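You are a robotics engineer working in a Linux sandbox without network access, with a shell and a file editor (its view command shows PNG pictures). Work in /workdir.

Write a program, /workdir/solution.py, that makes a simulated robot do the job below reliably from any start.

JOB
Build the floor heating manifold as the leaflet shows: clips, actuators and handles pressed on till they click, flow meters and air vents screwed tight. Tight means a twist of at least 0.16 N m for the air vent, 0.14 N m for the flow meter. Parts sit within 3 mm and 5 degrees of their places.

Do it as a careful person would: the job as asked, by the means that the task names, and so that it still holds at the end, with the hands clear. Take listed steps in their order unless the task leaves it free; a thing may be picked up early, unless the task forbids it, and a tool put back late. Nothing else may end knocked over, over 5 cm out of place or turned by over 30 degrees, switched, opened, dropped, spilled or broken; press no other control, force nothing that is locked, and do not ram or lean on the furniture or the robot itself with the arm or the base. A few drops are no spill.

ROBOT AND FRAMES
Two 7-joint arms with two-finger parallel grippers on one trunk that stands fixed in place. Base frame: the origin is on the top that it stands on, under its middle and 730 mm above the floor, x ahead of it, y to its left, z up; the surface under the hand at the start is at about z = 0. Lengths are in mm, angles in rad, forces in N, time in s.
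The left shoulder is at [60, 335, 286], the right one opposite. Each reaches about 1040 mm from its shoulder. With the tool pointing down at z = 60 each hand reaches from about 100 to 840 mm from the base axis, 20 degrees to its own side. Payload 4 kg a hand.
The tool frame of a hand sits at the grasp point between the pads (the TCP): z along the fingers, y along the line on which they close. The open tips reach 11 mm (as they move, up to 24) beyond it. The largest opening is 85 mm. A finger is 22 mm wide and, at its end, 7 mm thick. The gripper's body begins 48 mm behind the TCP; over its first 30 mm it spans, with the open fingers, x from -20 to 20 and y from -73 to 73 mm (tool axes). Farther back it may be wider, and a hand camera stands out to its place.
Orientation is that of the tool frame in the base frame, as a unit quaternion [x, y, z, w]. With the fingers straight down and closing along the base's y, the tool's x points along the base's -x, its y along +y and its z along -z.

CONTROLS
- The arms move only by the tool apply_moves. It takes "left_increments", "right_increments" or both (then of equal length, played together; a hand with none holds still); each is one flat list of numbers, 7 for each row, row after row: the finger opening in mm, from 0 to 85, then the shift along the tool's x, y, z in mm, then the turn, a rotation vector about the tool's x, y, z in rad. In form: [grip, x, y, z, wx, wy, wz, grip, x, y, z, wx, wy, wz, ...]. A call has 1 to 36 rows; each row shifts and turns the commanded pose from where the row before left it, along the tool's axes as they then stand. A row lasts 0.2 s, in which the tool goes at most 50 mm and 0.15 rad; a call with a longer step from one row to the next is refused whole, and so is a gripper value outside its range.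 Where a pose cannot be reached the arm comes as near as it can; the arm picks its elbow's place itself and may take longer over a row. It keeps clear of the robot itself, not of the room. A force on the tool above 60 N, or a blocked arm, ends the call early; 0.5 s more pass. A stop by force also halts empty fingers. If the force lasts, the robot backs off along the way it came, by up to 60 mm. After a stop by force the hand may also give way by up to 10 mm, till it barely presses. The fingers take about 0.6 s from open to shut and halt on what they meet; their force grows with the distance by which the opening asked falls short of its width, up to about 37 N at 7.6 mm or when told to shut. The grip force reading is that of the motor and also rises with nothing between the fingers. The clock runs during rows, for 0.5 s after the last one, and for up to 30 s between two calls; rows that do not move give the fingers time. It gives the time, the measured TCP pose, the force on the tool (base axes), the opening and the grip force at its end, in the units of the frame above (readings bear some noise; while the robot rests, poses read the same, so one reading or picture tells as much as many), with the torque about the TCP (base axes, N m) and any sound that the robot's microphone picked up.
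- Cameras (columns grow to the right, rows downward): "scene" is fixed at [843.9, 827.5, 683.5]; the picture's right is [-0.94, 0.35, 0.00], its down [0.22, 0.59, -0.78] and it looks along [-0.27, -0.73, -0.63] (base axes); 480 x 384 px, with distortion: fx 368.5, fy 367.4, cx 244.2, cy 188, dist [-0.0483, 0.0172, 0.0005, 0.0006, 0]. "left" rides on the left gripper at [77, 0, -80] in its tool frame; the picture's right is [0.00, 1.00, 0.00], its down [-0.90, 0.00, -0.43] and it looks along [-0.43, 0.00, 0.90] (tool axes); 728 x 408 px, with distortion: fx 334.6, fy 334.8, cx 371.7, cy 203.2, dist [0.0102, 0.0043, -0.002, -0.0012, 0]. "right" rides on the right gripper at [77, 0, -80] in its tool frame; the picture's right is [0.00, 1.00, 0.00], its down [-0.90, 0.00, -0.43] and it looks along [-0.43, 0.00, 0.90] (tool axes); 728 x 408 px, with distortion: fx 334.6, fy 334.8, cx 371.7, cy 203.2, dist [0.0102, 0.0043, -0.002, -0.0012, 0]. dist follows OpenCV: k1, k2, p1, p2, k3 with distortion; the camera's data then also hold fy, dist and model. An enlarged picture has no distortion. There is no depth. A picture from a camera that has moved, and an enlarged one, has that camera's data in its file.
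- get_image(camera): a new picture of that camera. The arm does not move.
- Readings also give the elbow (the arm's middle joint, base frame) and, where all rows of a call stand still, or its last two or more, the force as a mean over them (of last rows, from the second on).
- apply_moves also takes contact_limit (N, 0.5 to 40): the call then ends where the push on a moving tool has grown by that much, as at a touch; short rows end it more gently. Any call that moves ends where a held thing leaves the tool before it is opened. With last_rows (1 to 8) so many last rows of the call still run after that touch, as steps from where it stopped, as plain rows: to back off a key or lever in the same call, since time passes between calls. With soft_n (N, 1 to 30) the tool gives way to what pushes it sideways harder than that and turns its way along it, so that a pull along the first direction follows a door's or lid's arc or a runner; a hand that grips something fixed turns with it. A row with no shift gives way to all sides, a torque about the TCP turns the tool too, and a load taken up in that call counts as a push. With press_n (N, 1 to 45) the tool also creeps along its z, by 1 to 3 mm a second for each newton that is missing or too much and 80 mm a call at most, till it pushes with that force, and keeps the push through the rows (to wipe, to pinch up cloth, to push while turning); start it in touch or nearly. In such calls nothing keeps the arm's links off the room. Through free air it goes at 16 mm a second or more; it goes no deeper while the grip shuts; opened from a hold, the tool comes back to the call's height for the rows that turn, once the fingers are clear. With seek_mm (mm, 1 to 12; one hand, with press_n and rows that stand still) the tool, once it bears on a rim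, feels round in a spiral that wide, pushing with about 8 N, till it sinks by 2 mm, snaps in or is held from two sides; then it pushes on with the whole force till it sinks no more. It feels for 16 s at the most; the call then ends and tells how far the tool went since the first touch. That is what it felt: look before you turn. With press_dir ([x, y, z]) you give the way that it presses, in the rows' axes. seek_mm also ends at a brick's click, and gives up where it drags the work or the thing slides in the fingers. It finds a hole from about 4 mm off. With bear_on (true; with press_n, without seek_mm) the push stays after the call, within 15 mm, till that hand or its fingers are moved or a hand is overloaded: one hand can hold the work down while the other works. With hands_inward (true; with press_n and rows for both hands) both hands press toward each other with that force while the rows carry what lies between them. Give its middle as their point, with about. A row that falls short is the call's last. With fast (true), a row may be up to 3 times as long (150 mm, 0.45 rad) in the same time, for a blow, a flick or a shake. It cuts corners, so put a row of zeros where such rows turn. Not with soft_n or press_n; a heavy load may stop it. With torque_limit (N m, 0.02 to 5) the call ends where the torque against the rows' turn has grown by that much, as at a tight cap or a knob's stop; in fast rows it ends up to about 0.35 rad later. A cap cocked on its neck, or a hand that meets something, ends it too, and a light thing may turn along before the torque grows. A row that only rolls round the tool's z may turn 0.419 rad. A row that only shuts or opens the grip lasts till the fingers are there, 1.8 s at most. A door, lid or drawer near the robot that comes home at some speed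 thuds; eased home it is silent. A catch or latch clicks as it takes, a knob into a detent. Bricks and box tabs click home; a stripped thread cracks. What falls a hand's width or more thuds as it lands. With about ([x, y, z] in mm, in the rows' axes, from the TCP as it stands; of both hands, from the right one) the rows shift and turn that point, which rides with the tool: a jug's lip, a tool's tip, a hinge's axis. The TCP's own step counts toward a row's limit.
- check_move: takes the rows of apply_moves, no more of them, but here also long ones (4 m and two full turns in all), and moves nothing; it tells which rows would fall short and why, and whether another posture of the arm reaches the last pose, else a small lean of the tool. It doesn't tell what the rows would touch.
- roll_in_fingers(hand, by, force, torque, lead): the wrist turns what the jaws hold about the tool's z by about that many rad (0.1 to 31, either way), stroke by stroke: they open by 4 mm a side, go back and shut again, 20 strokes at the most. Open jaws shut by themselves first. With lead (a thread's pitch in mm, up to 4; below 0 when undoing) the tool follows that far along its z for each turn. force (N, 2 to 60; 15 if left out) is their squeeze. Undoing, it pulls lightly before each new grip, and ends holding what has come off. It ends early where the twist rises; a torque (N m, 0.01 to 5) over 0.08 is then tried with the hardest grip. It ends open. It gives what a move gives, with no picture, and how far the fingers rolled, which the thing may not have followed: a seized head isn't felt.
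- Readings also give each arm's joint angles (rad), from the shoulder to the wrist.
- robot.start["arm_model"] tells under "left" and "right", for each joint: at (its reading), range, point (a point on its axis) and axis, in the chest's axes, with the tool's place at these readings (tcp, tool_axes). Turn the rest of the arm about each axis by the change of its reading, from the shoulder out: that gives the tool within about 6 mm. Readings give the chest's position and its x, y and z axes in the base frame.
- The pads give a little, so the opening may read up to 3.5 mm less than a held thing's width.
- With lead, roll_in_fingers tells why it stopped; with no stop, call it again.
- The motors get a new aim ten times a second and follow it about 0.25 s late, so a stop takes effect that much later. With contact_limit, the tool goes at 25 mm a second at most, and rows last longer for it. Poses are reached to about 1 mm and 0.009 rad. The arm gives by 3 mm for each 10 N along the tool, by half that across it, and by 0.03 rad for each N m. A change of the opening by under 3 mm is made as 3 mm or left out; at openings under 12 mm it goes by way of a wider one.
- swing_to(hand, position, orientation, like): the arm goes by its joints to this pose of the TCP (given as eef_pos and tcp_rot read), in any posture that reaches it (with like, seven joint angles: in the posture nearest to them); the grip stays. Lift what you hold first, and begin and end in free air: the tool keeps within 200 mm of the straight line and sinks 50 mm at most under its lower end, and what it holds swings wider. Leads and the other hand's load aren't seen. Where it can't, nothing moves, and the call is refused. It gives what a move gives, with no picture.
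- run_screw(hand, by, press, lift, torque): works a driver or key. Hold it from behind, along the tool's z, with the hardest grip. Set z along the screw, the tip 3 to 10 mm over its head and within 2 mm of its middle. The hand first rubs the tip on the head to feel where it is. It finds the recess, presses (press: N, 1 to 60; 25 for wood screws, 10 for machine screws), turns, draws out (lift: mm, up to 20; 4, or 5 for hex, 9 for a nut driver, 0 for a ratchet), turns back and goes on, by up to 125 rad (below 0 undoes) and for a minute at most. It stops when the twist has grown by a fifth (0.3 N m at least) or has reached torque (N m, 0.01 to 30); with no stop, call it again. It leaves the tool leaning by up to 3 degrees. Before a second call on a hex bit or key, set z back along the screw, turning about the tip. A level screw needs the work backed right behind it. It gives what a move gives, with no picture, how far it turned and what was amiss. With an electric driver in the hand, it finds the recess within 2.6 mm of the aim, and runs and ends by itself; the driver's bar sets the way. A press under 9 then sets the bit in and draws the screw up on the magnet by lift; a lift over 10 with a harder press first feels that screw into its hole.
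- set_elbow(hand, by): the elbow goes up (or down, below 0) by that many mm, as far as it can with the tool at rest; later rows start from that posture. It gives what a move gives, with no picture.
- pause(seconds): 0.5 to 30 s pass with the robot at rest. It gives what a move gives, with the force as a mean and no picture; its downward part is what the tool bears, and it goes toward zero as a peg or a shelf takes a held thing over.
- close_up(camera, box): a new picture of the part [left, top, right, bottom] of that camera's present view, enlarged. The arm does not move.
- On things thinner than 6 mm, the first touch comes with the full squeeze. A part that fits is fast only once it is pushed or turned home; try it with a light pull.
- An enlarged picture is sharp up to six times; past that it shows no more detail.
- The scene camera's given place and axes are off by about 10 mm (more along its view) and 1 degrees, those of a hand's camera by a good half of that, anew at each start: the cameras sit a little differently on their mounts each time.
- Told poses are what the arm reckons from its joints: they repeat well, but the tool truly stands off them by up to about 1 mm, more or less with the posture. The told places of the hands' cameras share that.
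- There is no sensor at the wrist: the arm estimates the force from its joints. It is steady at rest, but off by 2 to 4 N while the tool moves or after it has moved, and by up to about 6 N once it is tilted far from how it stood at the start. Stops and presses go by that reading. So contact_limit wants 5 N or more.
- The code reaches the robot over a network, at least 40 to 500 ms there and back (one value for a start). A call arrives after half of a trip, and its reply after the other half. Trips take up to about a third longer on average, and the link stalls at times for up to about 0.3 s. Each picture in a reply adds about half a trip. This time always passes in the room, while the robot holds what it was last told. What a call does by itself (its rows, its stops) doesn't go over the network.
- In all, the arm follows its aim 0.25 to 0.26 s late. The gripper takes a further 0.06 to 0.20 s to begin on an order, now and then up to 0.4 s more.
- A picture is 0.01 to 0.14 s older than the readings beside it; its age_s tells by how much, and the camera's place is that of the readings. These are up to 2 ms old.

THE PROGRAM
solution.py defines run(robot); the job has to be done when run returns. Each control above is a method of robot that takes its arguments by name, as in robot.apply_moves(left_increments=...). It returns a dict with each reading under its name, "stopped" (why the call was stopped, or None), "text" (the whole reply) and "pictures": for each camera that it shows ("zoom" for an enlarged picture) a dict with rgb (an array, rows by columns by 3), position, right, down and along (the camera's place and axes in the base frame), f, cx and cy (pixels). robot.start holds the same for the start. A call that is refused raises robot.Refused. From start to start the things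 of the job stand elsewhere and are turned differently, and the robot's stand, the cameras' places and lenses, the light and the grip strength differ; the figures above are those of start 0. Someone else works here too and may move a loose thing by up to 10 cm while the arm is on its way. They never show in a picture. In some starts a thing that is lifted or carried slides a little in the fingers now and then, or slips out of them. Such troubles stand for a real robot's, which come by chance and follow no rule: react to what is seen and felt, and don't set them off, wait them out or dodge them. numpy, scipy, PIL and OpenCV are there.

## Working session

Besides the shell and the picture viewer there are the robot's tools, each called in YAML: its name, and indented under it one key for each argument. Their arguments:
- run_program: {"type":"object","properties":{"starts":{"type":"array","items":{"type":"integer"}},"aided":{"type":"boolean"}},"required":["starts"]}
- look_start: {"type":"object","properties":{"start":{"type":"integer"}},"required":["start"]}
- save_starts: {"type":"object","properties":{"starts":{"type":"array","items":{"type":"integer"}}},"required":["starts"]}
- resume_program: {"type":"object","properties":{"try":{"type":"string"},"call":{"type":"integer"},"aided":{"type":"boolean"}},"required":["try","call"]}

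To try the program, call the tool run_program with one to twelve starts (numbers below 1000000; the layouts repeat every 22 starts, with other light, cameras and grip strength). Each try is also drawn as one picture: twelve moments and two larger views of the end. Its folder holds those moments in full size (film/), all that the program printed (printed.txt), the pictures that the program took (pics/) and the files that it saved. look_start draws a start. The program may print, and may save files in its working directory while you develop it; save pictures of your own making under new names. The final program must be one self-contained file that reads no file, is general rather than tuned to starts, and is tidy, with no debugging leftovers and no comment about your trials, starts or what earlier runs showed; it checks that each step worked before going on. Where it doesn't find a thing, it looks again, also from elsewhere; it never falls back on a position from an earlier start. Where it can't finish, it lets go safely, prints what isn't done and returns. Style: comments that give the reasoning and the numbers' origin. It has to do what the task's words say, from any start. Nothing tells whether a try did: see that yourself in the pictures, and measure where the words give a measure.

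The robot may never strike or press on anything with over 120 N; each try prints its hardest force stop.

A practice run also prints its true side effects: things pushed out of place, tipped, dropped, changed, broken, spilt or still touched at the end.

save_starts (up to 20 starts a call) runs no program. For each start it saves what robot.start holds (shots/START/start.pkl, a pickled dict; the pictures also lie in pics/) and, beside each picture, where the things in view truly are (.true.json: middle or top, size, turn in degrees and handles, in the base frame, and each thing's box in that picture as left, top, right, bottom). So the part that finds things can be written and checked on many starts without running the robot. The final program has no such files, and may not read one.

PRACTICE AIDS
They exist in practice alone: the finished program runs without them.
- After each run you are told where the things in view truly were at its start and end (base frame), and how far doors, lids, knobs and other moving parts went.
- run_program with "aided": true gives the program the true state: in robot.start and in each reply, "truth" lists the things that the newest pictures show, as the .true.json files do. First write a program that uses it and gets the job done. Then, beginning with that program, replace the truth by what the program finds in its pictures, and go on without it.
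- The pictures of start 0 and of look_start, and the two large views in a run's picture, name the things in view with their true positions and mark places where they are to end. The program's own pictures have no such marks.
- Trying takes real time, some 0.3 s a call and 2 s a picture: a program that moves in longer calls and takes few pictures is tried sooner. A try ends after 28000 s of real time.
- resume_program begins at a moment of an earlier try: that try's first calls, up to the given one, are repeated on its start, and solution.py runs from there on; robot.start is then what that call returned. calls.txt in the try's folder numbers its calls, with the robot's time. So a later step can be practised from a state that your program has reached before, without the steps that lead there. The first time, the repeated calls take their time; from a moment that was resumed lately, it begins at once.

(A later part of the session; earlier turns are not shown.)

```bash
cd /workdir && sed -n 1,300p dev/60_job.py
```

```text
# ---------------------------------------------------------------------------------------------
# The job.
# ---------------------------------------------------------------------------------------------

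@dataclasses.dataclass
class Seat:
    """Where a part goes: at which bar, how far along it, and how high its underside is over the bar's top."""

    kind: Kind
    bar: str
    x: float
    height: float

    def __str__(self):
        return f'{self.kind.name} at {self.x:.0f} mm on the {BARS[self.bar].name}'


SEATS = ([Seat(CLIP, bar, x, -22.3) for bar in BAR_Y for x in (-SADDLE_X, SADDLE_X)]
         + [Seat(METER, 'red', x, 4) for x in PORTS_X]
         + [Seat(VENT, bar, VENT_X, 4) for bar in BAR_Y]
         + [Seat(ACTUATOR, 'blue', x, 4) for x in PORTS_X]
         + [Seat(HANDLES[bar], bar, SPINDLE_X, 6) for bar in BAR_Y]
         + [Seat(THERMOMETERS[bar], bar, POCKET_X, 3) for bar in BAR_Y])

# The wrist's twist reads to about 0.05 N m, so the twist asked for lies well over what counts as tight.
TIGHT = {METER: 0.14 + 0.11, VENT: 0.16 + 0.11}
ATTEMPTS = 12  # at each step


class Job:
    def __init__(self, robot):
        self.robot, self.bench = robot, None
        self.arms = [Arm(robot, 'left'), Arm(robot, 'right')]
        self.busy = list(self.arms)  # the arms that aren't parked
        self.bars_to_do, self.to_do = list(BAR_Y), list(SEATS)

    # ----- Moving about -----

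    def relief(self):
        return Relief(self.bench, self.bench.besides()) if self.bench and self.bench.bars else Unseen

    def park(self, arm):
        """Takes an arm up and out to its own side."""
        if arm in self.busy:
            yaw = np.clip(arm.sign * wrap(yaw_of(arm.aim @ DOWN) - arm.sign * 2.5) + 2.5, 0.5, 4) * arm.sign
            arm.fly(self.relief(), shift(380, 560 * arm.sign, 330) @ turn(Z, yaw) @ DOWN)
            self.busy.remove(arm)

    def use(self, arm):
        for other in self.arms:
            if other is not arm:
                self.park(other)
        self.busy = [arm]
        return arm

    def hover(self, arm, relief, T, least=45):
        """Goes to above a pose, where the hand and its load are clear of all that is near."""
        top = raised(T, max(relief.rise(T, arm.points) + 14, least))
        self.use(arm).fly(relief, top, T)
        return top[2, 3] - T[2, 3]

    # ----- Looking -----

    def view(self, arm, point, distance, yaw):
        relief, options = self.relief(), []
        for off in (0, -0.3, 0.3, -0.6, 0.6, -1, 1):
            options += [(cost + 2 * abs(off), T) for cost, T in viewpoints(arm, relief, point, distance, [yaw + off])]
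        if not options:
            raise Stuck('a place is out of sight')
        self.use(arm).fly(relief, min(options, key=lambda option: option[0])[1])
        return arm.look()

    def views_round(self, arm, x, y, distance, quarters):
        """Pictures of a place in the kit's frame, with the hand turned outward by so many quarter turns."""
        point, ahead = apply(self.bench.frame, (x, y, MAT_TOP)), yaw_of(self.bench.frame) - np.pi / 2
        return [self.view(arm, point, distance, ahead + arm.sign * quarter * np.pi / 2) for quarter in quarters]

    def survey(self):
        """Finds the plate, calibrates the cameras on it, and finds all the rest."""
        for arm in self.arms:
            arm.slide(raised(arm.aim, max(330 - arm.aim[2, 3], 1)))
        wide, plates = {}, []
        for arm in self.arms:
            places = ((480, 0), (480, 220 * arm.sign), (480, -180 * arm.sign), (640, 0), (330, 0))
            sightings = (find_plate(self.view(arm, np.array([x, y, 0]), 460, 0.4 * arm.sign)) for x, y in places)
            plate = plates[0] if plates else next(filter(None, sightings), None)
            if not plate:
                raise Stuck('the plate is nowhere to be seen')
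            self.bench = Bench(plate)
            views = self.views_round(arm, 0, -40, 430, (0, 1, 2))
            seen = [(view, plate) for view in views if (plate := find_plate(view))]
            if len(seen) < 2:
                raise Stuck('the plate shows too badly to calibrate on')
            plate, _ = calibrate(*zip(*seen))
            wide[arm] = views + self.views_round(arm, 330 * arm.sign, -20, 430, (3, 2, 1, 0))
            fit(plate, wide[arm], (3, 2, 2, 1.5, 1, 0.8, 0.6, 0.5), LEVEL, calibrate=True)
            plates.append(plate)
        views = sum(wide.values(), [])
        for view in views:
            view.forget()
        fit(plates[0], views, doubt=LEVEL)
        self.bench = bench = Bench(plates[0])
        bench.furniture.append(find_leaflet(views, bench))
        for arm in self.arms:
            arm.to_leaflet = inv(bench.furniture[-1].T @ turn(X, SHEET_SLOPE))
        middle = [view for arm in self.arms for view in wide[arm][:3]]
        on_rests = [(x, y, BAR_ON_RESTS - 15, 0, 0, 0) for x, y in ((-30, -230), (30, -100))]
        bench.bars = {colour: find_bar(colour, middle, bench, *on_rests) for colour in BAR_Y}
        for bar in bench.bars.values():
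            bar.checked = bar.quality > GOOD
        for arm in self.arms:
            self.update(wide[arm][3:], apply(bench.frame, (400 * arm.sign, 0, 0)), 350)
        self.update(middle, bench.frame[:3, 3], 280)
        # Now that nothing is in doubt below, closer pictures settle how each camera is tilted.
        for arm in self.arms[::-1]:
            close = [self.views_round(arm, x * arm.sign, -30, 220, [quarter])[0] for x, quarter in ((110, 0.5), (-60, 2))]
            fit(Thing(PLATE, bench.plate.T), wide[arm] + close, (1.5, 1, 0.8, 0.6, 0.5), LEVEL, calibrate=True)

    def update(self, views, centre, radius, doubted=()):
        """Brings what is known of the loose parts near a point up to date from new pictures.

        Parts that are still plainly where they were stay; the doubted ones must also beat other poses.
        """
        bench = self.bench
        views = [view.among([bench.plate, *bench.bars.values(), *bench.fitted]) for view in views]
        near = [t for t in bench.loose if np.linalg.norm((t.middle - centre)[:2]) < radius and sum(v.sees(t.middle[None])[0] for v in views) > 1]
        for thing in near:
            refine(thing, [v for v in views if v.sees(thing.middle[None])[0]], bench.besides(thing, bench.woodwork))
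        rivals = [t for t in near if t.quality < SURE or t in doubted]
        bench.loose = [t for t in bench.loose if t not in rivals]
        kinds = list(dict.fromkeys(seat.kind for seat in self.to_do))
        found = find_parts(views, bench, centre, radius, bench.besides(bench.woodwork), kinds, rivals)
        for thing in near + found:
            settle(thing, bench)
        # There are no more parts than seats; of more, the least sure are gone from there or never were.
        # The manifold's metal mimics parts, so one that seems to lie in it counts only if one is missing.
        things, bench.loose = sorted(bench.loose + found, key=lambda t: 0.1 * self.has_fallen_in(t) - t.quality), []
        for thing in things:
            missing = sum(seat.kind is thing.kind for seat in self.to_do) - sum(t.kind is thing.kind for t in bench.loose)
            if thing.kind in kinds and missing >= self.has_fallen_in(thing):
                bench.loose.append(thing)

    def has_fallen_in(self, thing):
        return bool(not self.bars_to_do and self.bench.within(thing.middle, MANIFOLD, -20))

    def views_of(self, point):
        """Close pictures of a place from three sides."""
        relief, views = self.relief(), []
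        options = {arm: viewpoints(arm, relief, point, 200, np.radians(np.arange(0, 360, 30))) for arm in self.arms}
        arm = min(self.arms, key=lambda arm: np.mean(sorted([cost for cost, _ in options[arm]] + [30] * 40)[:40]) - 0.4 * (arm in self.busy))
        if not options[arm]:
            raise Stuck('a place is out of sight')
        self.use(arm).fingers(85)
        for _ in range(3):
            def cost(option):
                apart = [angle_between((option[1] @ Camera.TOLD)[:3, 2], view.pose[:3, 2]) for view in views]
                return option[0] + 0.1 * np.abs(arm.posture(option[1])[0] - arm.joints).sum() + 8 * sum(max(0.75 - a, 0) for a in apart)

            arm.fly(relief, min(options[arm], key=cost)[1])
            views.append(arm.look())
        return views

    def inspect(self, point, doubted=(), radius=110):
        views = self.views_of(point)
        self.update(views, point, radius, doubted)
        for thing in self.bench.loose:
            thing.checked = np.linalg.norm((thing.middle - point)[:2]) < 25 or thing.checked
        return views

    def candidates(self, kind):
        """The loose parts of a kind, but for those that a close look has hardly borne out."""
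        return [t for t in self.bench.loose if t.kind is kind and (t.quality > FAIR or not t.checked)]

    def search(self, kind):
        """Looks for a missing part: over the whole table, into the manifold, and over the table from closer by."""
        places = ([(x, -20, 400, 350) for x in (330, -360, 0)] + [(x, 0, 230, 140) for x in (-190, -80, 30, 140)]
                  + [(x, y, 330, 230) for x in (330, -330, 0, -560) for y in (-130, 110)])
        for x, y, distance, radius in places:
            point = apply(self.bench.frame, (x, y, 0))
            arm = min(self.arms, key=lambda arm: np.linalg.norm(point - arm.shoulder))
            self.use(arm).fingers(85)
            with contextlib.suppress(Stuck):
                self.update(self.views_round(arm, x, y, distance, (0, 1, 2, 3)), point, radius)
            if self.candidates(kind):
                return

    # ----- Taking and putting down -----

    def grip(self, arm, thing, grasp):
        bench, kind = self.bench, thing.kind
        thing.checked = False
        self.use(arm).fingers(grasp.opening)
        height = self.hover(arm, self.relief(), thing.T @ grasp.tool)
        # A last look, in the posture of the grasp, takes out the arm's own error and shows if the thing was moved.
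        view = arm.look(thing.middle, 2 * kind.shape.radius + 50)
        shifts = [(0, 0)] + [(r * np.cos(a), r * np.sin(a)) for r in (4, 8) for a in np.arange(6) * np.pi / 3 + r / 8]
        seen = refit(thing, shifts, [view], bench.besides(thing, bench.woodwork), 0.004, doubt=LEVEL)
        moved = not is_same(kind, seen.T, thing.T, 4, 0.15)
        if seen.quality < (SURE + 0.05 if moved else GOOD + 0.05):
            raise Stuck(f'the {kind.name} is not where it was')
        thing.T = seen.T
        if moved and not any(g.opening == grasp.opening for g in Planner(bench, self.arms, thing).free([grasp])):
            raise Stuck(f'the {kind.name} has moved too near to something')
        T = raised(thing.T @ grasp.tool, 0.6)  # the arm ends a descent about that much low
        if not arm.is_at(raised(T, height), 2):
            arm.slide(raised(T, height))
        if not arm.slide(T, 4, contact_limit=8) and arm.tool[2, 3] > T[2, 3] + 1.5:
            raise Stuck(f'the hand met something on its way down to the {kind.name}')
        arm.fingers(0)
        if abs(arm.opening - grasp.width) > grasp.slack:
            arm.fingers(grasp.opening)
            raise Stuck(f'the fingers missed the {kind.name}')
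        # The pads centre the thing between them; the other ways it stays as far off as the tool is.
        off = (inv(arm.tool) @ thing.T @ grasp.tool)[:3, 3] * [1, 0, 1]
        arm.load = Thing(kind, shift(*off) @ inv(grasp.tool))
        arm.grasp = dataclasses.replace(grasp, width=min(grasp.width, arm.opening + 1))
        bench.loose = [t for t in bench.loose if t is not thing]
        if (way_out := bench.way_out(thing))[:3, 3].any():
            arm.slide(raised(way_out @ arm.aim, 1.5), 2.5, contact_limit=10)

    def check_load(self, arm, hangs=False):
        """Looks whether the load still sits in the fingers as it was taken; if it slid, notes how it sits now.

        One picture hardly tells distance, but a load that hangs straight down can only have slid along the fingers.
        """
        load = arm.load
        view = arm.look(apply(arm.tool, load.middle), 2 * load.kind.shape.radius + 30)
        view.tool = np.eye(4)
        doubt = np.array([0.2, 0.3, 4, 0.01, 0.01, 0.01] if hangs else [3, 0.5, 3, 0.01, 0.15, 0.01])
        seen = refit(load, np.outer((0, 4, 8, 12, 16, -4), arm.tool[2, :3] * [-1, 0, -1]), [view], toll=0.02, doubt=doubt)
        if seen.quality > GOOD and not is_same(load.kind, seen.T, load.T, 1.0 if hangs else 1.8, 0.06):
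            load.T = seen.T

    def put_down(self, arm, T, by_touch=False):
        """Sets the load down with the tool at about T; by_touch, wherever it meets the ground."""
        goal = T @ inv(arm.grasp.tool)
        height = self.hover(arm, self.relief(), T, 16)
        self.check_load(arm)
        T = goal @ inv(arm.load.T)
        if arm.slide(raised(T, 7), 4, contact_limit=8) or by_touch:
            arm.slide(raised(T, -10 if by_touch else -1.5), 1, contact_limit=5)
        if arm.tool[2, 3] > T[2, 3] + 5 and not by_touch:
            raise Stuck(f'something is in the way of the {arm.load.kind.name}')
        thing = Thing(arm.load.kind, arm.tool @ arm.load.T)
        thing.T = raised(thing.T, self.bench.ground(thing.middle) - apply(thing.T, thing.kind.shape.corners)[:, 2].min())
        settle(thing, self.bench)
        thing.quality, thing.checked = SURE, thing.tilt < 0.1 and not by_touch  # what lies may roll
        self.bench.loose.append(thing)
        self.let_go(arm, max(Relief(self.bench, [thing]).rise(arm.tool, hand_points(arm.grasp.opening)) + 15, height))

    def let_go(self, arm, height):
        arm.load = None
        arm.fingers(arm.grasp.opening)
        if not arm.is_at(arm.aim, 1.2):  # what was left of a push has let the tool spring forward
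            arm.aim = arm.tool
        arm.slide(raised(arm.aim, height), 12)

    def recover(self):
        """After a mishap: puts down what a hand still holds, lifts it clear, and looks for what it lost."""
        for arm in list(self.busy):
            if arm.load and arm.load.kind not in LOOSE:
                arm.slide(raised(arm.aim, -60), 2.5, contact_limit=8)
                self.bench.bars[arm.load.kind.colour].T = arm.tool @ arm.load.T
                self.let_go(arm, 60)
            # What was lost may lie anywhere round the fingers, so they go straight up.
            arm.slide(raised(arm.aim, np.clip(self.relief().rise(arm.aim, arm.points) + (70 if arm.lost else 15), 1, 150)), 8)
            if arm.load:
                held = Thing(arm.load.kind, arm.tool @ arm.load.T)
                self.put_aside(arm)
                if self.has_fallen_in(held):  # what stopped it there may be a part that fell in unseen
                    self.look_for(held)
            elif arm.lost:
                lost, arm.lost = arm.lost, None
                self.look_for(lost)

    def put_aside(self, arm):
        thing = Thing(arm.load.kind, arm.tool @ arm.load.T)
        ups = np.vstack([thing.kind.ready, thing.kind.sides])
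        _, across, along = arm.load.T[:3, :3] @ ups.T  # best is the hand upright and closing along the level
        arm.grasp = dataclasses.replace(arm.grasp, tool=inv(arm.load.T), up=ups[(along + np.abs(across)).argmin()])
        planner = Planner(self.bench, self.arms, thing, (thing.middle, 50))
        spots = planner.spots(arm, thing.middle)
        T = planner.put_downs(arm, arm.grasp, spots, worst=20)[0] if spots else None
        if T is None:
            raise Stuck(f'there is no free place for the {thing.kind.name}')
        self.put_down(arm, T, by_touch=True)

    def look_for(self, lost):
        """Looks below where a thing left the fingers; over its seat, it may have dropped onto that."""
        if lost.kind not in LOOSE:
            self.bench.bars[lost.kind.colour].T = lost.T
            return
        views, seat = self.inspect(lost.middle * [1, 1, 0] + 30 * Z, radius=160), self.to_do[0]
        if seat.kind is lost.kind and np.linalg.norm((lost.T - self.home(seat))[:2, 3]) < 40:
            part = self.on_seat(seat, views)
            self.bench.loose += [part] * part.checked

    def on_seat(self, seat, views):
        """The part that best fits some pictures on or just over a seat."""
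        part = refit(Thing(seat.kind, self.home(seat)), np.outer((0, 5, 10, 16), Z), views, self.bench.fixed)
```

```bash
cd /workdir && sed -n 301,600p dev/60_job.py; cat dev/90_dev.py
```

```text
        part.checked = bool(part.quality > FAIR + 0.05)
        return part

    # ----- Getting a part ready -----

    def fetch(self, seat):
        """Gets a part for a seat into a hand, upright and held from above; gives that arm."""
        bench, kind = self.bench, seat.kind
        for _ in range(20):
            for _ in range(2):
                if not self.candidates(kind):
                    self.search(kind)
            things = self.candidates(kind) or [t for t in bench.loose if t.kind is kind]
            if not things:
                raise Hopeless(f'no {kind.name} is to be found')
            thing = min(things, key=lambda t: self.effort(t, seat)) if len(things) > 1 else things[0]
            if not thing.checked:
                self.inspect(thing.middle, [thing])
                continue
            picks = self.top_picks(Planner(bench, self.arms, thing), seat)
            if picks:
                _, arm, grasp = picks[0]
                self.grip(arm, thing, grasp)
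                return arm
            self.shift_part(thing, self.home(seat)[:3, 3])
        raise Hopeless(f'no {kind.name} could be stood up')

    def shift_part(self, thing, toward):
        """Does the next thing toward having a part upright on a free place.

        That is to turn it, or else to move it to where there is more room, or else to take away a
        neighbour that is in the way, or else to get either out with a rough grasp.
        """
        near = sorted(self.bench.loose, key=lambda t: np.linalg.norm(t.middle - thing.middle))[:4]
        near = [t for t in near if np.linalg.norm(t.middle - thing.middle) < 110]
        plans = [(Planner.next_move, thing, 0), (Planner.plain_move, thing, 60)]
        plans += [(plan, part, 120) for part in near[1:] for plan in (Planner.next_move, Planner.plain_move)]
        for plan, part, distance in plans + [(Planner.rough_move, part, 0) for part in near]:
            if move := plan(Planner(self.bench, self.arms, part, (thing.middle, distance)), toward if part is thing else part.middle):
                if not part.checked:
                    return self.inspect(part.middle, [part])
                _, arm, grasp, T = move
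                self.grip(arm, part, grasp)
                return self.put_aside(arm) if T is None else self.put_down(arm, T)
        thing.checked = False
        raise Stuck(f'there is no way to take the {thing.kind.name}')

    def clear_site(self):
        """Takes away the parts that the bars' ends would lie on or cover."""
        bench = self.bench
        self.inspect(apply(bench.frame, (SPINDLE_X, 0, 30)))
        for _ in range(12):
            sites = [((-242, 180), (y - 38, y + 38)) for y in BAR_Y.values()]
            things = [t for t in bench.loose if t.quality > FAIR and any(bench.within(apply(t.T, t.kind.shape.corners), site).any() for site in sites)]
            if not things:
                return
            self.shift_part(things[0], things[0].middle)

    def top_picks(self, planner, seat):
        def also(arm, grasp):
            T = planner.thing.T @ grasp.tool
            turning = np.abs(arm.posture(T)[0] - arm.joints).sum()
            return self.tool_at_seat(arm, T, seat)[0] + 0.05 * turning + 0.6 * (arm not in self.busy)

        up = planner.thing.T[2, :3]
        return planner.picks(top_grasps(seat.kind, up), also) if up[2] > np.cos(np.arccos(seat.kind.ready[0, 2]) + 0.45) else []

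    def tool_at_seat(self, arm, taken, seat):
        """The cost and the pose of holding a part at its seat, closing across the bar; a dial keeps its turn."""
        weight = 10 if seat.kind in THERMOMETERS.values() else 0.1
        poses = [self.home(seat) @ shift(z=seat.kind.hold[0]) @ turn(Z, a) @ DOWN for a in (0, np.pi)]
        return min(((arm.cost(raised(T, 60), T) + weight * angle_between(T[:3, 0], taken[:3, 0]), T) for T in poses), key=lambda o: o[0])

    def effort(self, thing, seat):
        """About how hard a part is to get at.  A doubtful one comes last, and one that fell into the manifold first."""
        planner = Planner(self.bench, self.arms, thing)
        plan = (0,) if self.top_picks(planner, seat) else planner.move(seat.kind.ready, self.home(seat)[:3, 3]) or (20 + thing.tilt,)
        return plan[0] + 100 * max(SURE - thing.quality, 0) - 3 * thing.checked - 25 * self.has_fallen_in(thing)

    # ----- Fitting -----

    def carrier(self, seat):
        """What a part goes on, and where on that.  A clip goes by its saddle, as a bar may lie a mm or two along."""
        if seat.kind is CLIP:
            return self.bench.plate, shift(seat.x, BAR_Y[seat.bar], BAR_IN_SADDLES + seat.height - PLATE_TOP)
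        return self.bench.bars[seat.bar], shift(seat.x, 0, seat.height)

    def home(self, seat):
        carrier, place = self.carrier(seat)
        return carrier.T @ place

    def take_bar(self, colour, home):
        bench = self.bench
        bar = bench.bars[colour]
        if not bar.checked:  # it was dropped or laid badly, and may lie any way near where it was last
            y = bench.local(bar.middle)[1]
            self.use(self.busy[0]).fingers(85)
            views = self.views_round(self.busy[0], -28, y, 360, (0, 1, 2, 3))
            refine(bar, views, spreads=(8, 5, 3, 2, 1.2, 0.8, 0.5))
            found = find_bar(colour, views, bench, (-40, y - 80, 28, -2, -0.12, -0.25), (40, y + 80, 85, 2, 0.12, 0.25))
            bar = bench.bars[colour] = max(bar, found, key=lambda t: t.quality)
        options = []
        for grasp in itertools.islice(Planner(bench, self.arms, bar).free(bar_grasps(bar)), 12):
            squared = TUBE @ tip_onto(grasp.tool[:3, 2], -Z) @ inv(TUBE) @ grasp.tool
            options += [(grasp.cost + arm.cost(bar.T @ grasp.tool, raised(home @ squared, 40), home @ squared) - (arm in self.busy), arm, grasp, squared)
                        for arm in self.arms]
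        cost, arm, grasp, squared = min(options, key=lambda option: option[0], default=[UNREACHABLE] * 4)
        if cost > UNREACHABLE - 2:
            raise Stuck(f'there is no way to take the {bar.kind.name}')
        self.grip(arm, bar, grasp)
        arm.load.T = arm.load.T @ grasp.tool @ inv(squared)
        return arm

    def lay_bar(self, colour):
        """Lifts a bar into its saddles.  It weighs 8 N, so it goes slowly and just clear of what lies below."""
        bench, home = self.bench, self.bench.frame @ shift(0, BAR_Y[colour], BAR_IN_SADDLES)
        arm = self.take_bar(colour, home)
        bar = bench.bars[colour]
        relief, points = Relief(bench, bench.besides(bar)), arm.points
        way = inv(arm.aim) @ home @ inv(arm.load.T)
        poses = [arm.aim @ nudge(x) for x in np.linspace(np.zeros(6), [*way[:3, 3], *rotvec(way)], 34)]
        poses = [raised(T, max(relief.rise(T, points) + 14, 0)) for T in poses]
        arm.slide(poses[0], 5)
        arm.trace(poses[1:], contact_limit=15)
        self.check_load(arm)
        T = home @ inv(arm.load.T)
        arm.slide(raised(T, max(arm.tool[2, 3] - T[2, 3], 24)), 5)  # its underside clears the saddles' cheeks from 18 mm on
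        arm.slide(raised(T, -5), 2.5, contact_limit=8)
        arm.slide(raised(arm.aim, -1))
        self.let_go(arm, 100)
        bar.T = home
        refine(bar, [arm.look()], doubt=LEVEL, spreads=(5, 3, 2, 1.2, 0.8, 0.5))
        if bar.quality < GOOD or not is_same(bar.kind, bar.T, home, 1.8, 0.02):
            raise Stuck(f'the {bar.kind.name} lies off its place')

    def seat_in(self, view, seat, part):
        """A seat's pose as one picture shows it, which takes out the arm's error in that posture."""
        carrier, place = self.carrier(seat)
        others = [t for t in (*self.bench.bars.values(), *self.bench.fitted, part) if t is not carrier]
        trials = [Thing(carrier.kind, carrier.T @ shift(x)) for x in (0, -2, 2)]
        shares = [fit(trial, [view], (2, 1.5, 1, 0.7, 0.5, 0.5), np.array([1.5, 1.5, 0.2, 0.001, 0.001, 0.002]), others) for trial in trials]
        return trials[np.argmax(np.add(shares, (0.05, 0, 0)))].T @ place

    def mount(self, arm, seat):
        """Puts the part in a hand on its seat and makes it fast."""
        bench, kind, load, home = self.bench, seat.kind, arm.load, self.home(seat)
        load.T = load.T @ arm.grasp.tool @ inv(top_grasps(kind)[0].tool)  # the same pose, but for the part's symmetry
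        arm.grasp = top_grasps(kind)[0]
        T, relief = self.tool_at_seat(arm, arm.aim, seat)[1], self.relief()
        spin = inv(home) @ T @ inv(arm.grasp.tool)
        height = self.hover(arm, relief, T, 30)
        self.check_load(arm, hangs=True)
        T = self.seat_in(arm.look(home[:3, 3], 150), seat, Thing(kind, arm.tool @ load.T)) @ spin @ inv(load.T)
        if not arm.slide(raised(T, 22), 5, contact_limit=8):  # no stud or pocket stands over 17 mm high
            raise Stuck(f'something is in the way of the {kind.name}')
        arm.clicked = False
        arm.slide(raised(T, -2), 1.6, contact_limit=5)
        if kind in TIGHT:
            self.screw(arm, T, TIGHT[kind])
        elif kind in THERMOMETERS.values():
            arm.stay(2, press_n=5)  # it is a loose fit
            self.seek(arm, T, 5)
        else:
            self.press(arm, T)
        self.let_go(arm, height + 5)
        self.confirm(arm, seat)
        bench.fitted.append(Thing(kind, home))

    def confirm(self, arm, seat):
        """Looks whether a part has stayed on its seat; in doubt, from three more sides."""
        home = self.home(seat)
        view = arm.look(home[:3, 3], 150)
        home = self.seat_in(view, seat, Thing(seat.kind, home))
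        part = Thing(seat.kind, home)
        refine(part, [view], self.bench.fixed, doubt=np.array([0.5, 0.5, 3, 0.03, 0.03, 0.1]))
        if part.quality < FAIR or not is_same(seat.kind, part.T, home, 2.5, 0.07):
            part = self.on_seat(seat, self.views_of(home[:3, 3]))
            if part.quality < GOOD or not is_same(seat.kind, part.T, home, 3, 0.09):
                self.bench.loose += [part] * part.checked
                raise Stuck(f'the {seat.kind.name} does not sit on its seat')

    def seek(self, arm, T, gap):
        """If a part stops more than gap mm above its place: presses lightly, and then feels round for the seat."""
        def is_high(more=0):
            return arm.tool[2, 3] > T[2, 3] + gap + more

        if is_high():
            arm.stay(2, press_n=6)
            if is_high():
                arm.stay(3, press_n=9, seek_mm=3)  # a wider circle would lever the bar out of its clips
            missed = is_high(0.9) or np.linalg.norm((arm.tool - T)[:2, 3]) > 3.5  # or it has sunk beside the seat
            arm.stay(2, press_n=2)
            if missed:
                raise Stuck(f'the {arm.load.kind.name} does not find its seat')

    def press(self, arm, T):
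        """Presses a part on, harder and harder, till it clicks."""
        self.seek(arm, T, 3.5)
        for force in (25, 36, 45):
            if not arm.clicked:
                arm.stay(5, press_n=force)
        if not arm.clicked:  # the force reads up to 4 N high; 3 mm more of the arm's give make 10 N
            arm.play([(0, 0, 1, 0, 0, 0)] * 3 + [np.zeros(6)] * 2)
        arm.stay(5, press_n=2)
        if not arm.clicked:
            raise Stuck(f'the {arm.load.kind.name} does not click')

    def screw(self, arm, T, torque):
        """Turns a part till the twist rises to torque.  Its thread has three turns of 1.5 mm: 18.8 rad."""
        self.seek(arm, T, 6)
        if arm.tool[2, 3] < T[2, 3] + 2.5:  # the thread should bear it 4.5 mm up
            raise Stuck(f'the {arm.load.kind.name} has sunk beside its thread')
        total = 0
        for _ in range(4):
            angle, tight = arm.roll(31, torque=torque, lead=1.5)
            total += angle
            if tight and total > 16:
                return
            if total > 30:
                break
        for _ in range(2):  # it has jammed or never caught, so it comes off again
            arm.roll(-12, lead=-1.5)
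        raise Stuck(f'the {arm.load.kind.name} does not go tight')

    def press_again(self, seat):
        """Presses on a fitted clip with the shut fingers."""
        arm, (_, T) = min(((arm, self.tool_at_seat(arm, arm.aim, seat)) for arm in self.arms), key=lambda o: o[1][0] - (o[0] in self.busy))
        T = raised(T, tip_of(0))
        self.use(arm).fingers(0)
        height = self.hover(arm, self.relief(), T, 20)
        arm.slide(raised(T, -2), 2.5, contact_limit=5)
        arm.stay(5, press_n=42)
        arm.slide(raised(arm.aim, height + 12), 6)

    def persist(self, what, step):
        """Does a step, with new attempts after mishaps."""
        for attempt in range(ATTEMPTS):
            try:
                if attempt:
                    self.recover()
                return step()
            except Stuck as why:
                print(f'{what}: {why}')
        raise Hopeless(f'{what}: gave up')

    def work(self):
        if not self.bench:
            self.persist('survey', self.survey)
        if len(self.bars_to_do) == 2:
            self.persist('clearing', self.clear_site)
        for colour in list(self.bars_to_do):
            self.persist(BARS[colour].name, lambda: self.lay_bar(colour))
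            self.bars_to_do.remove(colour)
        self.bench.reserved = (-280, 220), (LANE, 130)
        for seat in list(self.to_do):
            self.persist(seat, lambda: self.mount(self.fetch(seat), seat))
            self.to_do.remove(seat)
            if any(arm.popped for arm in self.arms):  # a clip was heard to let go
                for clip in (s for s in SEATS if s.kind is CLIP and s not in self.to_do):
                    self.persist(clip, lambda: self.press_again(clip))
                for arm in self.arms:
                    arm.popped = False

    def leave(self):
        """Puts down what a hand may still hold, and takes both hands away."""
        with contextlib.suppress(Stuck):
            if any(arm.load for arm in self.arms):
                self.recover()
        for arm in self.arms:
            with contextlib.suppress(Stuck):
                if arm.load:  # no free place was found, so it is set on whatever lies below
                    arm.slide(raised(arm.aim, MAT_TOP - arm.aim[2, 3]), 4, contact_limit=6)
                    self.let_go(arm, 60)
                self.park(arm)


def run(robot):
    job = Job(robot)
    try:
        job.work()
    except (Stuck, Hopeless) as why:
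        print(why)
    job.leave()
    undone = [BARS[colour].name for colour in job.bars_to_do] + [str(seat) for seat in job.to_do]
    print('Not done: ' + '; '.join(undone) if undone else 'The manifold is built.')
# ======== development harness ========
import pickle, time, traceback
np.set_printoptions(precision=1, suppress=True, linewidth=200)
LOG = open('log.txt', 'w', buffering=1); CALLS = [0]; VIEWS = []; JOB = [None]; LAST = [85]; PICS = [0]
BEGUN = time.time(); TIMES = {}
_print = print
def log(*a): _print(*a, file=LOG)
def print(*a): log('!! #%d' % CALLS[0], *a); log('     arms', *[(x.side[0], x.joints, x.tool[:3, 3]) for x in JOB[0].busy])
KINDS = {k.name: k for k in [*LOOSE, *BARS.values(), PLATE, WOODWORK, LEAFLET, TRUNK]}
def pack(ts): return [(t.kind.name, t.T.tolist(), float(t.quality)) for t in ts]
def unpack(ts):
    out = []
    for n, T, q in ts:
        out.append(Thing(KINDS[n], np.array(T))); out[-1].quality = q
    return out
def desc(t):
    b = JOB[0].bench
    return '%s%s t%d q%.2f' % (t.kind.name, b.local(t.middle) if b else '', np.degrees(t.tilt), t.quality)
class Spy:
    def __init__(s, r): s.r = r; s.start = r.start; s.Refused = r.Refused
    def __getattr__(s, name):
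        def call(**kw):
            if time.time() - BEGUN > CAP: raise TimeUp()
            CALLS[0] += 1
            t0 = time.time()
            try: d = getattr(s.r, name)(**kw); TIMES[name] = TIMES.get(name, 0) + time.time() - t0
            except s.Refused as e:
                a = JOB[0].arms[kw.get('hand') == 'right']; CALLS[0] -= 1
                log('   REFUSED', name, e, a.joints.round(2).tolist(), np.round(kw.get('like', 0), 2).tolist(), a.tool[:3, 3], np.array(kw.get('position', 0))); raise
            TIMES['sim'] = d.get('clock', TIMES.get('sim', 0))
            side = kw.get('hand') or ('left' if 'left_increments' in kw else 'right' if 'right_increments' in kw else None)
            opts = {k: v for k, v in kw.items() if k not in ('left_increments', 'right_increments', 'hand', 'position', 'orientation', 'like')}
            shut = name == 'apply_moves' and len(kw[side + '_increments']) == 7 and kw[side + '_increments'][0] == 0 and not any(kw[side + '_increments'])
            if side and ((opts and opts != {'contact_limit': 8}) or d['stopped'] or d.get('heard') or (shut and LAST[0] != 0)):
                b = JOB[0].bench; p = np.array(d[side + '_eef_pos'])
                extra = ' | '.join(l for l in d['text'].split('\n') if not l.startswith(('left', 'right', 'clock', 'chest', 'truth')))
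                extra = 'STOP' if 'force on the tool changed' in extra and 'heard' not in extra else extra[:420]
                log('   #%d' % CALLS[0], name[:5], side[0], opts, b.local(p) if b else p, 'F', np.array(d[side + '_contact_force']), 'Mz %.2f' % d[side + '_ft_torque'][2], 'w', d[side + '_opening'], extra)
            if name == 'apply_moves': LAST[0] = kw[side + '_increments'][0]
            return d
        return call
def wrap_method(cls, name, before=None, after=None):
    f = getattr(cls, name)
    def g(*a, **k):
        if before: before(*a, **k)
        r = f(*a, **k)
        if after: after(r, *a, **k)
        return r
    setattr(cls, name, g)
def state(j):
    b = j.bench
    return dict(cams=[(a.camera.mount.tolist(), a.camera.mat.tolist()) for a in j.arms], grips=[a.grip for a in j.arms], busy=[j.arms.index(a) for a in j.busy],
                furniture=pack(b.furniture), bars={c: pack([t]) for c, t in b.bars.items()}, fitted=pack(b.fitted), loose=pack(b.loose),
                bars_to_do=list(j.bars_to_do), to_do=[SEATS.index(s) for s in j.to_do], calls=CALLS[0],
                loads=[a.load and (pack([a.load]), (a.grasp.tool.tolist(), a.grasp.width, a.grasp.opening)) for a in j.arms])
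def restore(j, S):
    for a, (m, mat), g, l in zip(j.arms, S['cams'], S['grips'], S['loads']):
        a.camera.mount, a.camera.mat, a.grip = np.array(m), np.array(mat), g
        if l: a.load = unpack(l[0])[0]; a.grasp = Grasp(np.array(l[1][0]), *l[1][1:])
    j.busy = [j.arms[i] for i in S['busy']]; f = unpack(S['furniture']); j.bench = b = Bench(f[0]); b.furniture = f; b.woodwork = f[1]
    b.bars = {c: unpack(t)[0] for c, t in S['bars'].items()}
    for t in b.bars.values(): t.checked = True
    b.fitted = unpack(S['fitted']); b.loose = unpack(S['loose'])
    j.bars_to_do = S['bars_to_do']; b.reserved = b.reserved if j.bars_to_do else ((-280, 220), (LANE, 130)); j.to_do = [SEATS[i] for i in S['to_do']]; CALLS[0] = S['calls']
    for a in j.arms: a.to_leaflet = inv(f[-1].T @ turn(X, SHEET_SLOPE))
    for a in j.arms: a.whole = View(j.robot.get_image(camera=a.side)['pictures'][a.side], a.camera, a.tool[:3, 3], a.opening)
def checkpoint(j, what):
    log('== #%d %s (cpu %.0f, pics %d, %.0f s, sim %.0f)' % (CALLS[0], what, time.process_time(), PICS[0], time.time() - BEGUN, TIMES.get('sim', 0)))
    with open('states.txt', 'a') as f: f.write(repr(state(j)) + '\n')
def saw(v, arm, *a, **k):
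    PICS[0] += 1; v.tag = CALLS[0]
    with open('views.pkl', 'ab') as f:
        pickle.dump(dict(tag=v.tag, side=arm.side, tool=v.tool, opening=float(v.opening), f=v.f, centre=v.centre, scale=v.scale, mount=arm.camera.mount, mat=arm.camera.mat,
                         png=cv2.imencode('.png', v.rgba)[1].tobytes()), f)
def record(what, views, things, **more):
    with open('fits.pkl', 'ab') as f: pickle.dump(dict(what=what, tags=[v.tag for v in views], things=pack(things), **more), f)
wrap_method(Arm, 'look', after=saw)
wrap_method(Job, 'survey', after=lambda r, j: log('survey', j.bench.frame[:3, 3], '%.1f' % np.degrees(yaw_of(j.bench.frame)), [desc(t) for t in [*j.bench.bars.values(), j.bench.furniture[-1]]], '\n  ' + '; '.join(map(desc, j.bench.loose))))
wrap_method(Job, 'lay_bar', before=lambda j, c: checkpoint(j, 'bar ' + c))
wrap_method(Job, 'fetch', before=lambda j, s: checkpoint(j, 'fetch %s' % s))
wrap_method(Job, 'mount', before=lambda j, a, s: checkpoint(j, 'mount %s' % s))
def updated(r, j, views, centre, radius, *a):
    near = [t for t in j.bench.loose if np.linalg.norm((t.middle - centre)[:2]) < radius]
    record('update', views, near, centre=centre)
    if radius < 200: log('  #%d update' % CALLS[0], j.bench.local(centre)[:2], '; '.join(map(desc, sorted(near, key=lambda t: np.linalg.norm(t.middle - centre)))))
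wrap_method(Job, 'update', after=updated)
wrap_method(Job, 'grip', before=lambda j, a, t, g, *_: log('  take', a.side[0], desc(t), 'w%d/%d c%.1f lean %d z %.1f' % (g.width, g.opening, g.cost, np.degrees(angle_between((t.T @ g.tool)[:3, 2], -Z)) * np.sign((t.T @ g.tool)[2, 0]), (t.T @ g.tool)[2, 3])))
wrap_method(Job, 'put_down', before=lambda j, a, T, **_: log('  put', j.bench.local(T[:3, 3]), 'lean %d' % (np.degrees(angle_between(T[:3, 2], -Z)) * np.sign(T[2, 0])), 'tilt %d' % np.degrees(Thing(a.load.kind, T @ a.load.T).tilt)))
_refine = refine; _refit = refit; QUIET = [0]
def report(thing, T0, views, o):
    if len(views) == 1 and 'doubt' in o and not QUIET[0]:
        inhand = np.allclose(views[0].tool, np.eye(4)); K = np.eye(4) if inhand else JOB[0].bench.frame
        record('hand' if inhand else 'one', views, [thing], before=T0)
        log('   #%d %s %s q%.2f' % (CALLS[0], 'hand' if inhand else 'see', thing.kind.name, thing.quality), (thing.middle - apply(T0, thing.kind.shape.middle)) @ K[:3, :3], np.degrees(rotvec(thing.T @ inv(T0))))
def refine(thing, views, others=(), **o):
    T0 = thing.T; q = _refine(thing, views, others, **o); report(thing, T0, views, o); return q
def refit(thing, shifts, views, *a, **o):
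    QUIET[0] = 1; t = _refit(thing, shifts, views, *a, **o); QUIET[0] = 0; report(t, thing.T, views, o); return t
def local_seat(T, j, view, seat, part):
    record('one', [view], [Thing(j.carrier(seat)[0].kind, T @ inv(j.carrier(seat)[1]))]); log('   #%d local bar' % CALLS[0], (T - j.home(seat))[:3, 3] @ j.bench.frame[:3, :3])
wrap_method(Job, 'seat_in', after=local_seat)
wrap_method(Arm, 'swing', before=lambda a, relief, T, goal: log('   #%d swing' % CALLS[0], a.side[0], 'load' * bool(a.load), a.joints, goal, T[:3, 3]))
wrap_method(Arm, 'low_way', after=lambda r, a, relief, T, goal: log('   low_way', *([len(r[1]), 'top %.0f' % max(apply(W, a.load.middle)[2] for W in r[1]), [JOB[0].bench.local(apply(W, a.load.middle))[:2].round().astype(int).tolist() for W in r[1][::max(len(r[1]) // 4, 1)]]] if r else ['NONE', a.joints, goal])))
wrap_method(Job, 'seek', before=lambda j, a, T, gap: log('   high %.1f' % (a.tool[2, 3] - T[2, 3])))
wrap_method(Job, 'on_seat', after=lambda r, j, s, views: (log('   on_seat', desc(r)), record('update', views, [r])))
_find_bar = find_bar
def find_bar(colour, views, *a):
    t = _find_bar(colour, views, *a); record('update', views, [t])
    log('   #%d find_bar' % CALLS[0], desc(t), np.degrees(Rotation.from_matrix((inv(JOB[0].bench.frame) @ t.T)[:3, :3]).as_euler('xyz'))); return t
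def run(robot):
    j = JOB[0] = Job(Spy(robot))
    try:
        if RESUME: restore(j, RESUME)
        EXTRA(j)
    except Exception:
        log(''.join(l for l in traceback.format_exc().splitlines(True) if l.startswith('  File') or not l.startswith(' '))[-900:])
    import resource; log('== end #%d cpu %.0f pics %d' % (CALLS[0], time.process_time(), PICS[0]), {k: int(v) for k, v in TIMES.items()}, resource.getrusage(0).ru_maxrss // 1000, 'MB')
CAP = 125 * 60
class TimeUp(Exception): pass
def EXTRA(j):
    try: j.work()
    except (Stuck, Hopeless) as e: print('GAVE UP', e)
    j.leave(); log('LEFT', [str(s) for s in j.to_do])
RESUME = None
```

```bash
cd /workdir && grep -c "slipped out" runs/0{19,24,27,31}_start*/log.txt | sed 's/runs.//; s/.log.txt//' | tr '\n' ' '; echo; grep -h "slipped out" runs/0{19,24,27,31}_start*/log.txt | sed 's/.*: the//' | sort | uniq -c; grep -n "^!!\|thud" runs/031_start31/log.txt | cut -c1-260
```

```text
019_start0:1 019_start1:0 019_start2:0 019_start3:0 019_start4:0 019_start5:0 019_start6:1 019_start7:0 019_start8:1 019_start9:2 024_start10:0 024_start11:0 024_start12:0 024_start13:0 024_start14:0 024_start15:0 024_start16:4 024_start17:1 024_start18:6 024_start19:3 027_start20:0 027_start21:0 027_start22:2 027_start23:2 027_start24:1 027_start25:3 027_start26:0 027_start27:3 027_start28:0 027_start29:0 031_start30:1 031_start31:3 031_start32:0 031_start33:0 031_start34:1 031_start43:2 031_start46:0 031_start47:0 031_start49:0 
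     11  actuator slipped out of the fingers
      8  air vent slipped out of the fingers
      6  clip slipped out of the fingers
      2  flow bar slipped out of the fingers
     10  flow meter slipped out of the fingers
128:!! #273 clip at 110 mm on the return bar: a move fell short
222:!! #417 flow meter at -75 mm on the flow bar: the flow meter slipped out of the fingers
233:!! #437 flow meter at -75 mm on the flow bar: the flow meter slipped out of the fingers
243:!! #452 flow meter at -75 mm on the flow bar: the flow meter slipped out of the fingers
245:   #453 apply l {} [-75.  -14.3 178. ] F [ 0.   0.8 -1.1] Mz 0.07 w 0.0 heard: thud, thud, thud, thud
256:!! #732 GAVE UP no flow meter is to be found
```

```bash
cd /workdir && grep -n "leant" -B12 -A6 runs/031_start43/log.txt | cut -c1-330; ls runs/031_start43; grep -n "leant" runs/031_start43/*.txt | cut -c1-300
```

```text
1-   #39 find_bar flow bar[ -28.4 -127.9   52.3] t0 q0.54 [-0.  0. -0.]
2-   #39 find_bar return bar[ -28.5 -194.1   52.4] t0 q0.52 [-0.1  0.1 -0. ]
3-survey [439.8  79.9   0. ] 45.0 ['flow bar[ -28.4 -127.9   52.3] t0 q0.54', 'return bar[ -28.5 -194.1   52.4] t0 q0.52', 'leaflet[-62.1 242.3 132. ] t0 q0.00'] 
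4-  blue handle[-270.1 -169.4   23.5] t90 q0.80; flow meter[299.6  61.5  26.3] t96 q0.77; actuator[-289.7   49.7   42.3] t1 q0.75; air vent[388.5 -24.4  30. ] t89 q0.73; actuator[-369.7  -30.2   42.4] t1 q0.72; flow meter[182.3  67.4  26.3] t96 q0.70; flow meter[278.9 -12.9  26.3] t96 q0.70; flow meter[232.5 -45.   26.3] t96 q0.
5-  #54 update [-193.1    0. ] actuator[-241.2  -28.3   34. ] t90 q0.67; actuator[-289.9   49.1   40. ] t0 q0.54
6-  #60 update [182.3  67.4] flow meter[183.2  67.9  26.3] t96 q0.75; air vent[232.9  64.2  30. ] t89 q0.65
7-  take l flow meter[183.2  67.9  26.3] t96 q0.75 w16/32 c3.4 lean -29 z 44.4
8-   #63 see flow meter q0.82 [-1.4  0.3  0. ] [-0.  -0.  -0.4]
9-   #65 apply l {} [164.4  65.7  46.2] F [ 1.8 -1.7  1.2] Mz 0.19 w 15.9 
10-  put [282.7 -90.   58.2] lean 66 tilt 0
11-   low_way 148 top 91 [[182, 68], [235, -34], [235, -34], [235, -34]]
12:   #66 apply l {} [211.5 -32.9 119.3] F [-0.4 -3.3 -1.8] Mz 0.40 w 15.9 the left upper arm leant on something, up to 85 N | hardest press of base, trunk or arm so far: 83 N | stops so far: 1 | stopped in row 31 (left hand): the arm was blocked (upper arm on something outside); the commanded pose is now the measured one
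13-!! #66 clearing: a move was stopped: stopped in row 31 (left hand): the arm was blocked (upper arm on something outside); the commanded pose is now the measured one
14-     arms ('l', array([ 1.4,  1.4,  1.4,  2.1,  1. , -0.3, -1.8]), array([612.6, 206.2, 119.3]))
15-  put [300.  -82.5  46.2] lean -30 tilt 96
16-   #67 swing l load [ 1.4  1.3  1.4  2.1  1.  -0.3 -1.8] [-0.2  0.9 -0.3  1.5 -0.3  0.4 -2.1] [710.2 233.8  62.2]
17-   #72 hand flow meter q0.60 [-0.1  0.2  0.7] [0.1 0.4 0.2]
18-   #74 apply l {'contact_limit': 5} [300.5 -82.3  46.8] F [ 0.7 -1.2  1.9] Mz 0.11 w 15.7 STOP
calls.txt
film
film.png
fits.pkl
log.txt
pics
printed.txt
solution.py
states.txt
views.pkl
runs/031_start43/log.txt:12:   #66 apply l {} [211.5 -32.9 119.3] F [-0.4 -3.3 -1.8] Mz 0.40 w 15.9 the left upper arm leant on something, up to 85 N | hardest press of base, trunk or arm so far: 83 N | stops so far: 1 | stopped in row 31 (left hand): the arm was blocked (upper arm on something outs
```

```bash
cd /workdir && sed -n 212,256p runs/031_start31/log.txt | cut -c1-250; sed -n 60,70p runs/031_start43/calls.txt | cut -c1-200; cat dev/t37.py; cat dev/t17.py
```

```text
   #404 local bar [ 0.9 -0.3 -0. ]
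   #404 see flow meter q0.75 [-0.1  0.   0.2] [0.3 0.  0.7]
== #404 fetch flow meter at -75 mm on the flow bar (cpu 158, pics 109, 3018 s, sim 1268)
  #411 update [311.2   6.1] flow meter[311.    6.1  26.3] t96 q0.80; air vent[339.9 -82.4  30. ] t90 q0.76; air vent[392.2  62.2  30. ] t90 q0.70
  take l flow meter[311.    6.1  26.3] t96 q0.80 w25/41 c1.2 lean -14 z 45.6
   #414 see flow meter q0.72 [-0.2 -0.3 -0. ] [-0.  -0.  -0.1]
   #416 apply l {} [298.8 -14.9  45.7] F [-0.8 -0.2  1.9] Mz 0.16 w 24.1 
  put [219.7 -51.7  45.6] lean -14 tilt 96
   low_way 27 top 42 [[311, 6], [286, -10], [261, -26], [240, -40], [240, -40]]
   #417 apply l {} [219.4 -51.3  60.5] F [ 0.6 -0.1 -0.7] Mz 0.14 w 0.0 stopped in row 10 (left hand): the held thing left the tool; the commanded pose is now the measured one
!! #417 flow meter at -75 mm on the flow bar: the flow meter slipped out of the fingers
     arms ('l', array([ 0.1,  0.8, -0.1,  1.7,  0.3,  0.9,  0.6]), array([504.8, 287.4,  60.5]))
  #425 update [240.2 -39.3] flow meter[263.4 -59.5  26.3] t96 q0.81; air vent[339.9 -82.4  30. ] t90 q0.76; blue thermometer[ 244.7 -189.1   36.7] t0 q0.77
== #425 fetch flow meter at -75 mm on the flow bar (cpu 167, pics 116, 3124 s, sim 1324)
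  #431 update [263.4 -59.5] flow meter[263.4 -59.2  26.3] t96 q0.79; air vent[340.4 -82.1  30. ] t89 q0.76
  take l flow meter[263.4 -59.2  26.3] t96 q0.79 w16/32 c2.9 lean -39 z 43.7
   #434 see flow meter q0.85 [-0.1 -0.5  0. ] [ 0.  -0.   0.1]
   #436 apply l {} [280.4 -73.4  43.7] F [0.6 0.  0.9] Mz 0.23 w 15.7 
  put [257.2 -69.9  62.2] lean 56 tilt 0
   low_way 130 top 69 [[263, -60], [234, -42], [234, -42], [234, -42], [238, -55]]
   #437 apply l {} [257.3 -69.9  77.6] F [0.4 0.4 0.4] Mz 0.12 w 0.0 stopped in row 35 (left hand): the held thing left the tool; the commanded pose is now the measured one
!! #437 flow meter at -75 mm on the flow bar: the flow meter slipped out of the fingers
     arms ('l', array([-0.7,  1.3, -0.8,  1.1,  0.1,  1.6,  2.2]), array([523.3, 325.3,  77.6]))
  #445 update [240.1 -60. ] flow meter[236.9 -47.7  43. ] t0 q0.69; air vent[341.2 -81.9  30. ] t89 q0.60; blue thermometer[ 244.9 -188.8   36.8] t0 q0.78; red thermometer[ 314.9 -188.8   36.8] t0 q0.73
== #445 fetch flow meter at -75 mm on the flow bar (cpu 173, pics 123, 3225 s, sim 1374)
  take l flow meter[236.9 -47.7  43. ] t0 q0.69 w16/34 c0.3 lean 0 z 62.0
   #448 see flow meter q0.77 [ 0.3 -0.4 -0. ] [-0.   0.  -2.6]
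   #451 apply l {} [237.  -48.6  62.3] F [0.8 0.  1.5] Mz 0.17 w 15.7 
== #451 mount flow meter at -75 mm on the flow bar (cpu 174, pics 124, 3243 s, sim 1385)
   low_way 102 top 139 [[237, -48], [128, -94], [5, -113], [-75, -81], [-75, 43]]
   #452 apply l {} [-74.8 -14.2 145.2] F [ 1.1 -0.5  0. ] Mz 0.08 w 0.0 stopped in row 28 (left hand): the held thing left the tool; the commanded pose is now the measured one
!! #452 flow meter at -75 mm on the flow bar: the flow meter slipped out of the fingers
     arms ('l', array([ 0.9,  0.7,  0.3,  1.4, -0.2,  1.1, -2. ]), array([467.8,  -6.8, 145.2]))
   #453 apply l {} [-75.  -14.3 178. ] F [ 0.   0.8 -1.1] Mz 0.07 w 0.0 heard: thud, thud, thud, thud
  #460 update [-74.7 -13.8] 
== #460 fetch flow meter at -75 mm on the flow bar (cpu 180, pics 127, 3294 s, sim 1408)
  #498 update [-190.    0.] actuator[-280.6   20.2   40. ] t0 q0.80; actuator[-279.7  -81.1   40. ] t0 q0.81
  #507 update [-80.   0.] 
  #517 update [30.  0.] 
  #526 update [140.   0.] 
  #635 update [-190.    0.] actuator[-280.6   20.3   40. ] t0 q0.79; actuator[-279.8  -81.    40. ] t0 q0.81
  #643 update [-80.   0.] 
  #652 update [30.  0.] 
  #661 update [140.   0.] 
!! #732 GAVE UP no flow meter is to be found
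60 190.4 s get_image
61 196.8 s apply_moves
62 199.1 s apply_moves
63 199.1 s close_up
64 202.5 s apply_moves
65 203.7 s apply_moves
66 212.3 s apply_moves
67 213.2 s apply_moves
68 216.6 s apply_moves
69 220.4 s swing_to
70 223.4 s swing_to
src=open('dev/t17.py').read(); a,b_=src.split("for name in sys.argv")
exec(a)
def setup(name):
    r=Run(name); b=r.bench(0); f=Fake(); j=f.job=Job(f); j.bench=b
    for a in j.arms: a.to_leaflet=inv(b.furniture[-1].T@turn(X,SHEET_SLOPE))
    return r,b,j
# kinematic dry run of the whole job on a recorded survey
exec(open('dev/v0.py').read())
START=pickle.load(open(sorted(glob.glob('shots/*/start.pkl'))[0],'rb'))
class Fake:
    Refused=ValueError
    def __init__(s): s.start=START; s.rows=0; s.loaded=[]; s.swings=0
    def reply(s,a,T,w=None):
        q,c=a.postures(T); q=q[(np.abs(q-a.joints).sum(1)+c.clip(0,3)).argmin()]
        return {a.side+'_'+k:v for k,v in dict(eef_pos=T[:3,3],tcp_rot=Rotation.from_matrix(T[:3,:3]).as_quat(),contact_force=[0,0,0],ft_torque=[0,0,0],opening=w).items()}|{a.side+'_joint angles':q,'stopped':None,'heard':'snap','fingers rolled':18}
    def apply_moves(s,**k):
        a=s.job.arms['right_increments' in k]; rows=np.reshape(k[a.side+'_increments'],(-1,7)); T=a.tool
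        for r in rows:
            assert np.linalg.norm(r[1:4])<50 and np.linalg.norm(r[4:])<0.15, r
            T=T@nudge(r[1:]); s.rows+=1
            a.joints=s.reply(a,T)[a.side+'_joint angles']
            if a.load: s.loaded.append([*s.job.bench.local(apply(T,a.load.middle)),a.postures(T)[1].min()])
        return s.reply(a,T,rows[-1,0] or s.width)
    def swing_to(s,hand,position,orientation,like):
        a=s.job.arms[hand=='right']; a.joints=np.array(like); s.swings+=bool(a.load); return s.reply(a,pose(position,Rotation.from_quat(orientation).as_matrix()),a.opening)
    def roll_in_fingers(s,hand,**k):
        a=s.job.arms[hand=='right']; return s.reply(a,a.tool,a.opening)|{'stopped':'torque'}
import types; Arm.look=lambda a,*x: types.SimpleNamespace(pose=a.tool@Camera.TOLD)
def refine(t,*a,**k): t.quality=0.7; return 0.7
Job.screw=lambda *a: None; Job.check_load=lambda *a,**k: None; Job.confirm=lambda *a: None; Job.seat_in=lambda j,v,s,p: j.home(s); Job.update=lambda *a: None
def search(*a): raise Hopeless('missing')
Job.search=search
_grip=Job.grip
def grip(j,a,t,g,*x): j.robot.width=g.width; return _grip(j,a,t,g,*x)
Job.grip=grip
_low=Arm.low_way; LOW=[]
def low(a,*x):
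    r=_low(a,*x); LOW.append(r is not None); return r
Arm.low_way=low
for name in sys.argv[1:]:
    r=Run(name); b=r.bench(0); f=Fake(); j=f.job=Job(f); j.bench=b; t0=time.time(); LOW.clear()
    for t in b.bars.values(): t.checked=True
    for a in j.arms: a.to_leaflet=inv(b.furniture[-1].T@turn(X,SHEET_SLOPE))
    try: j.work()
    except Hopeless as e: print(e,j.to_do[0])
    L=np.array(f.loaded); P=apply(b.frame,L[:,:3])
    print(name,'rows',f.rows,'loaded',len(L),'z pct',np.percentile(L[:,2],[25,50,75,95,100]).round(),'over manifold',b.within(P,MANIFOLD).sum(),'off mat',(~b.within(P,MAT,20)).sum(),'low ok',sum(LOW),len(LOW),'swings',f.swings,'awk %.1f'%L[:,3].max(),'%.0fs'%(time.time()-t0),flush=True)
    np.save('v/path_%s.npy'%name,L)
```

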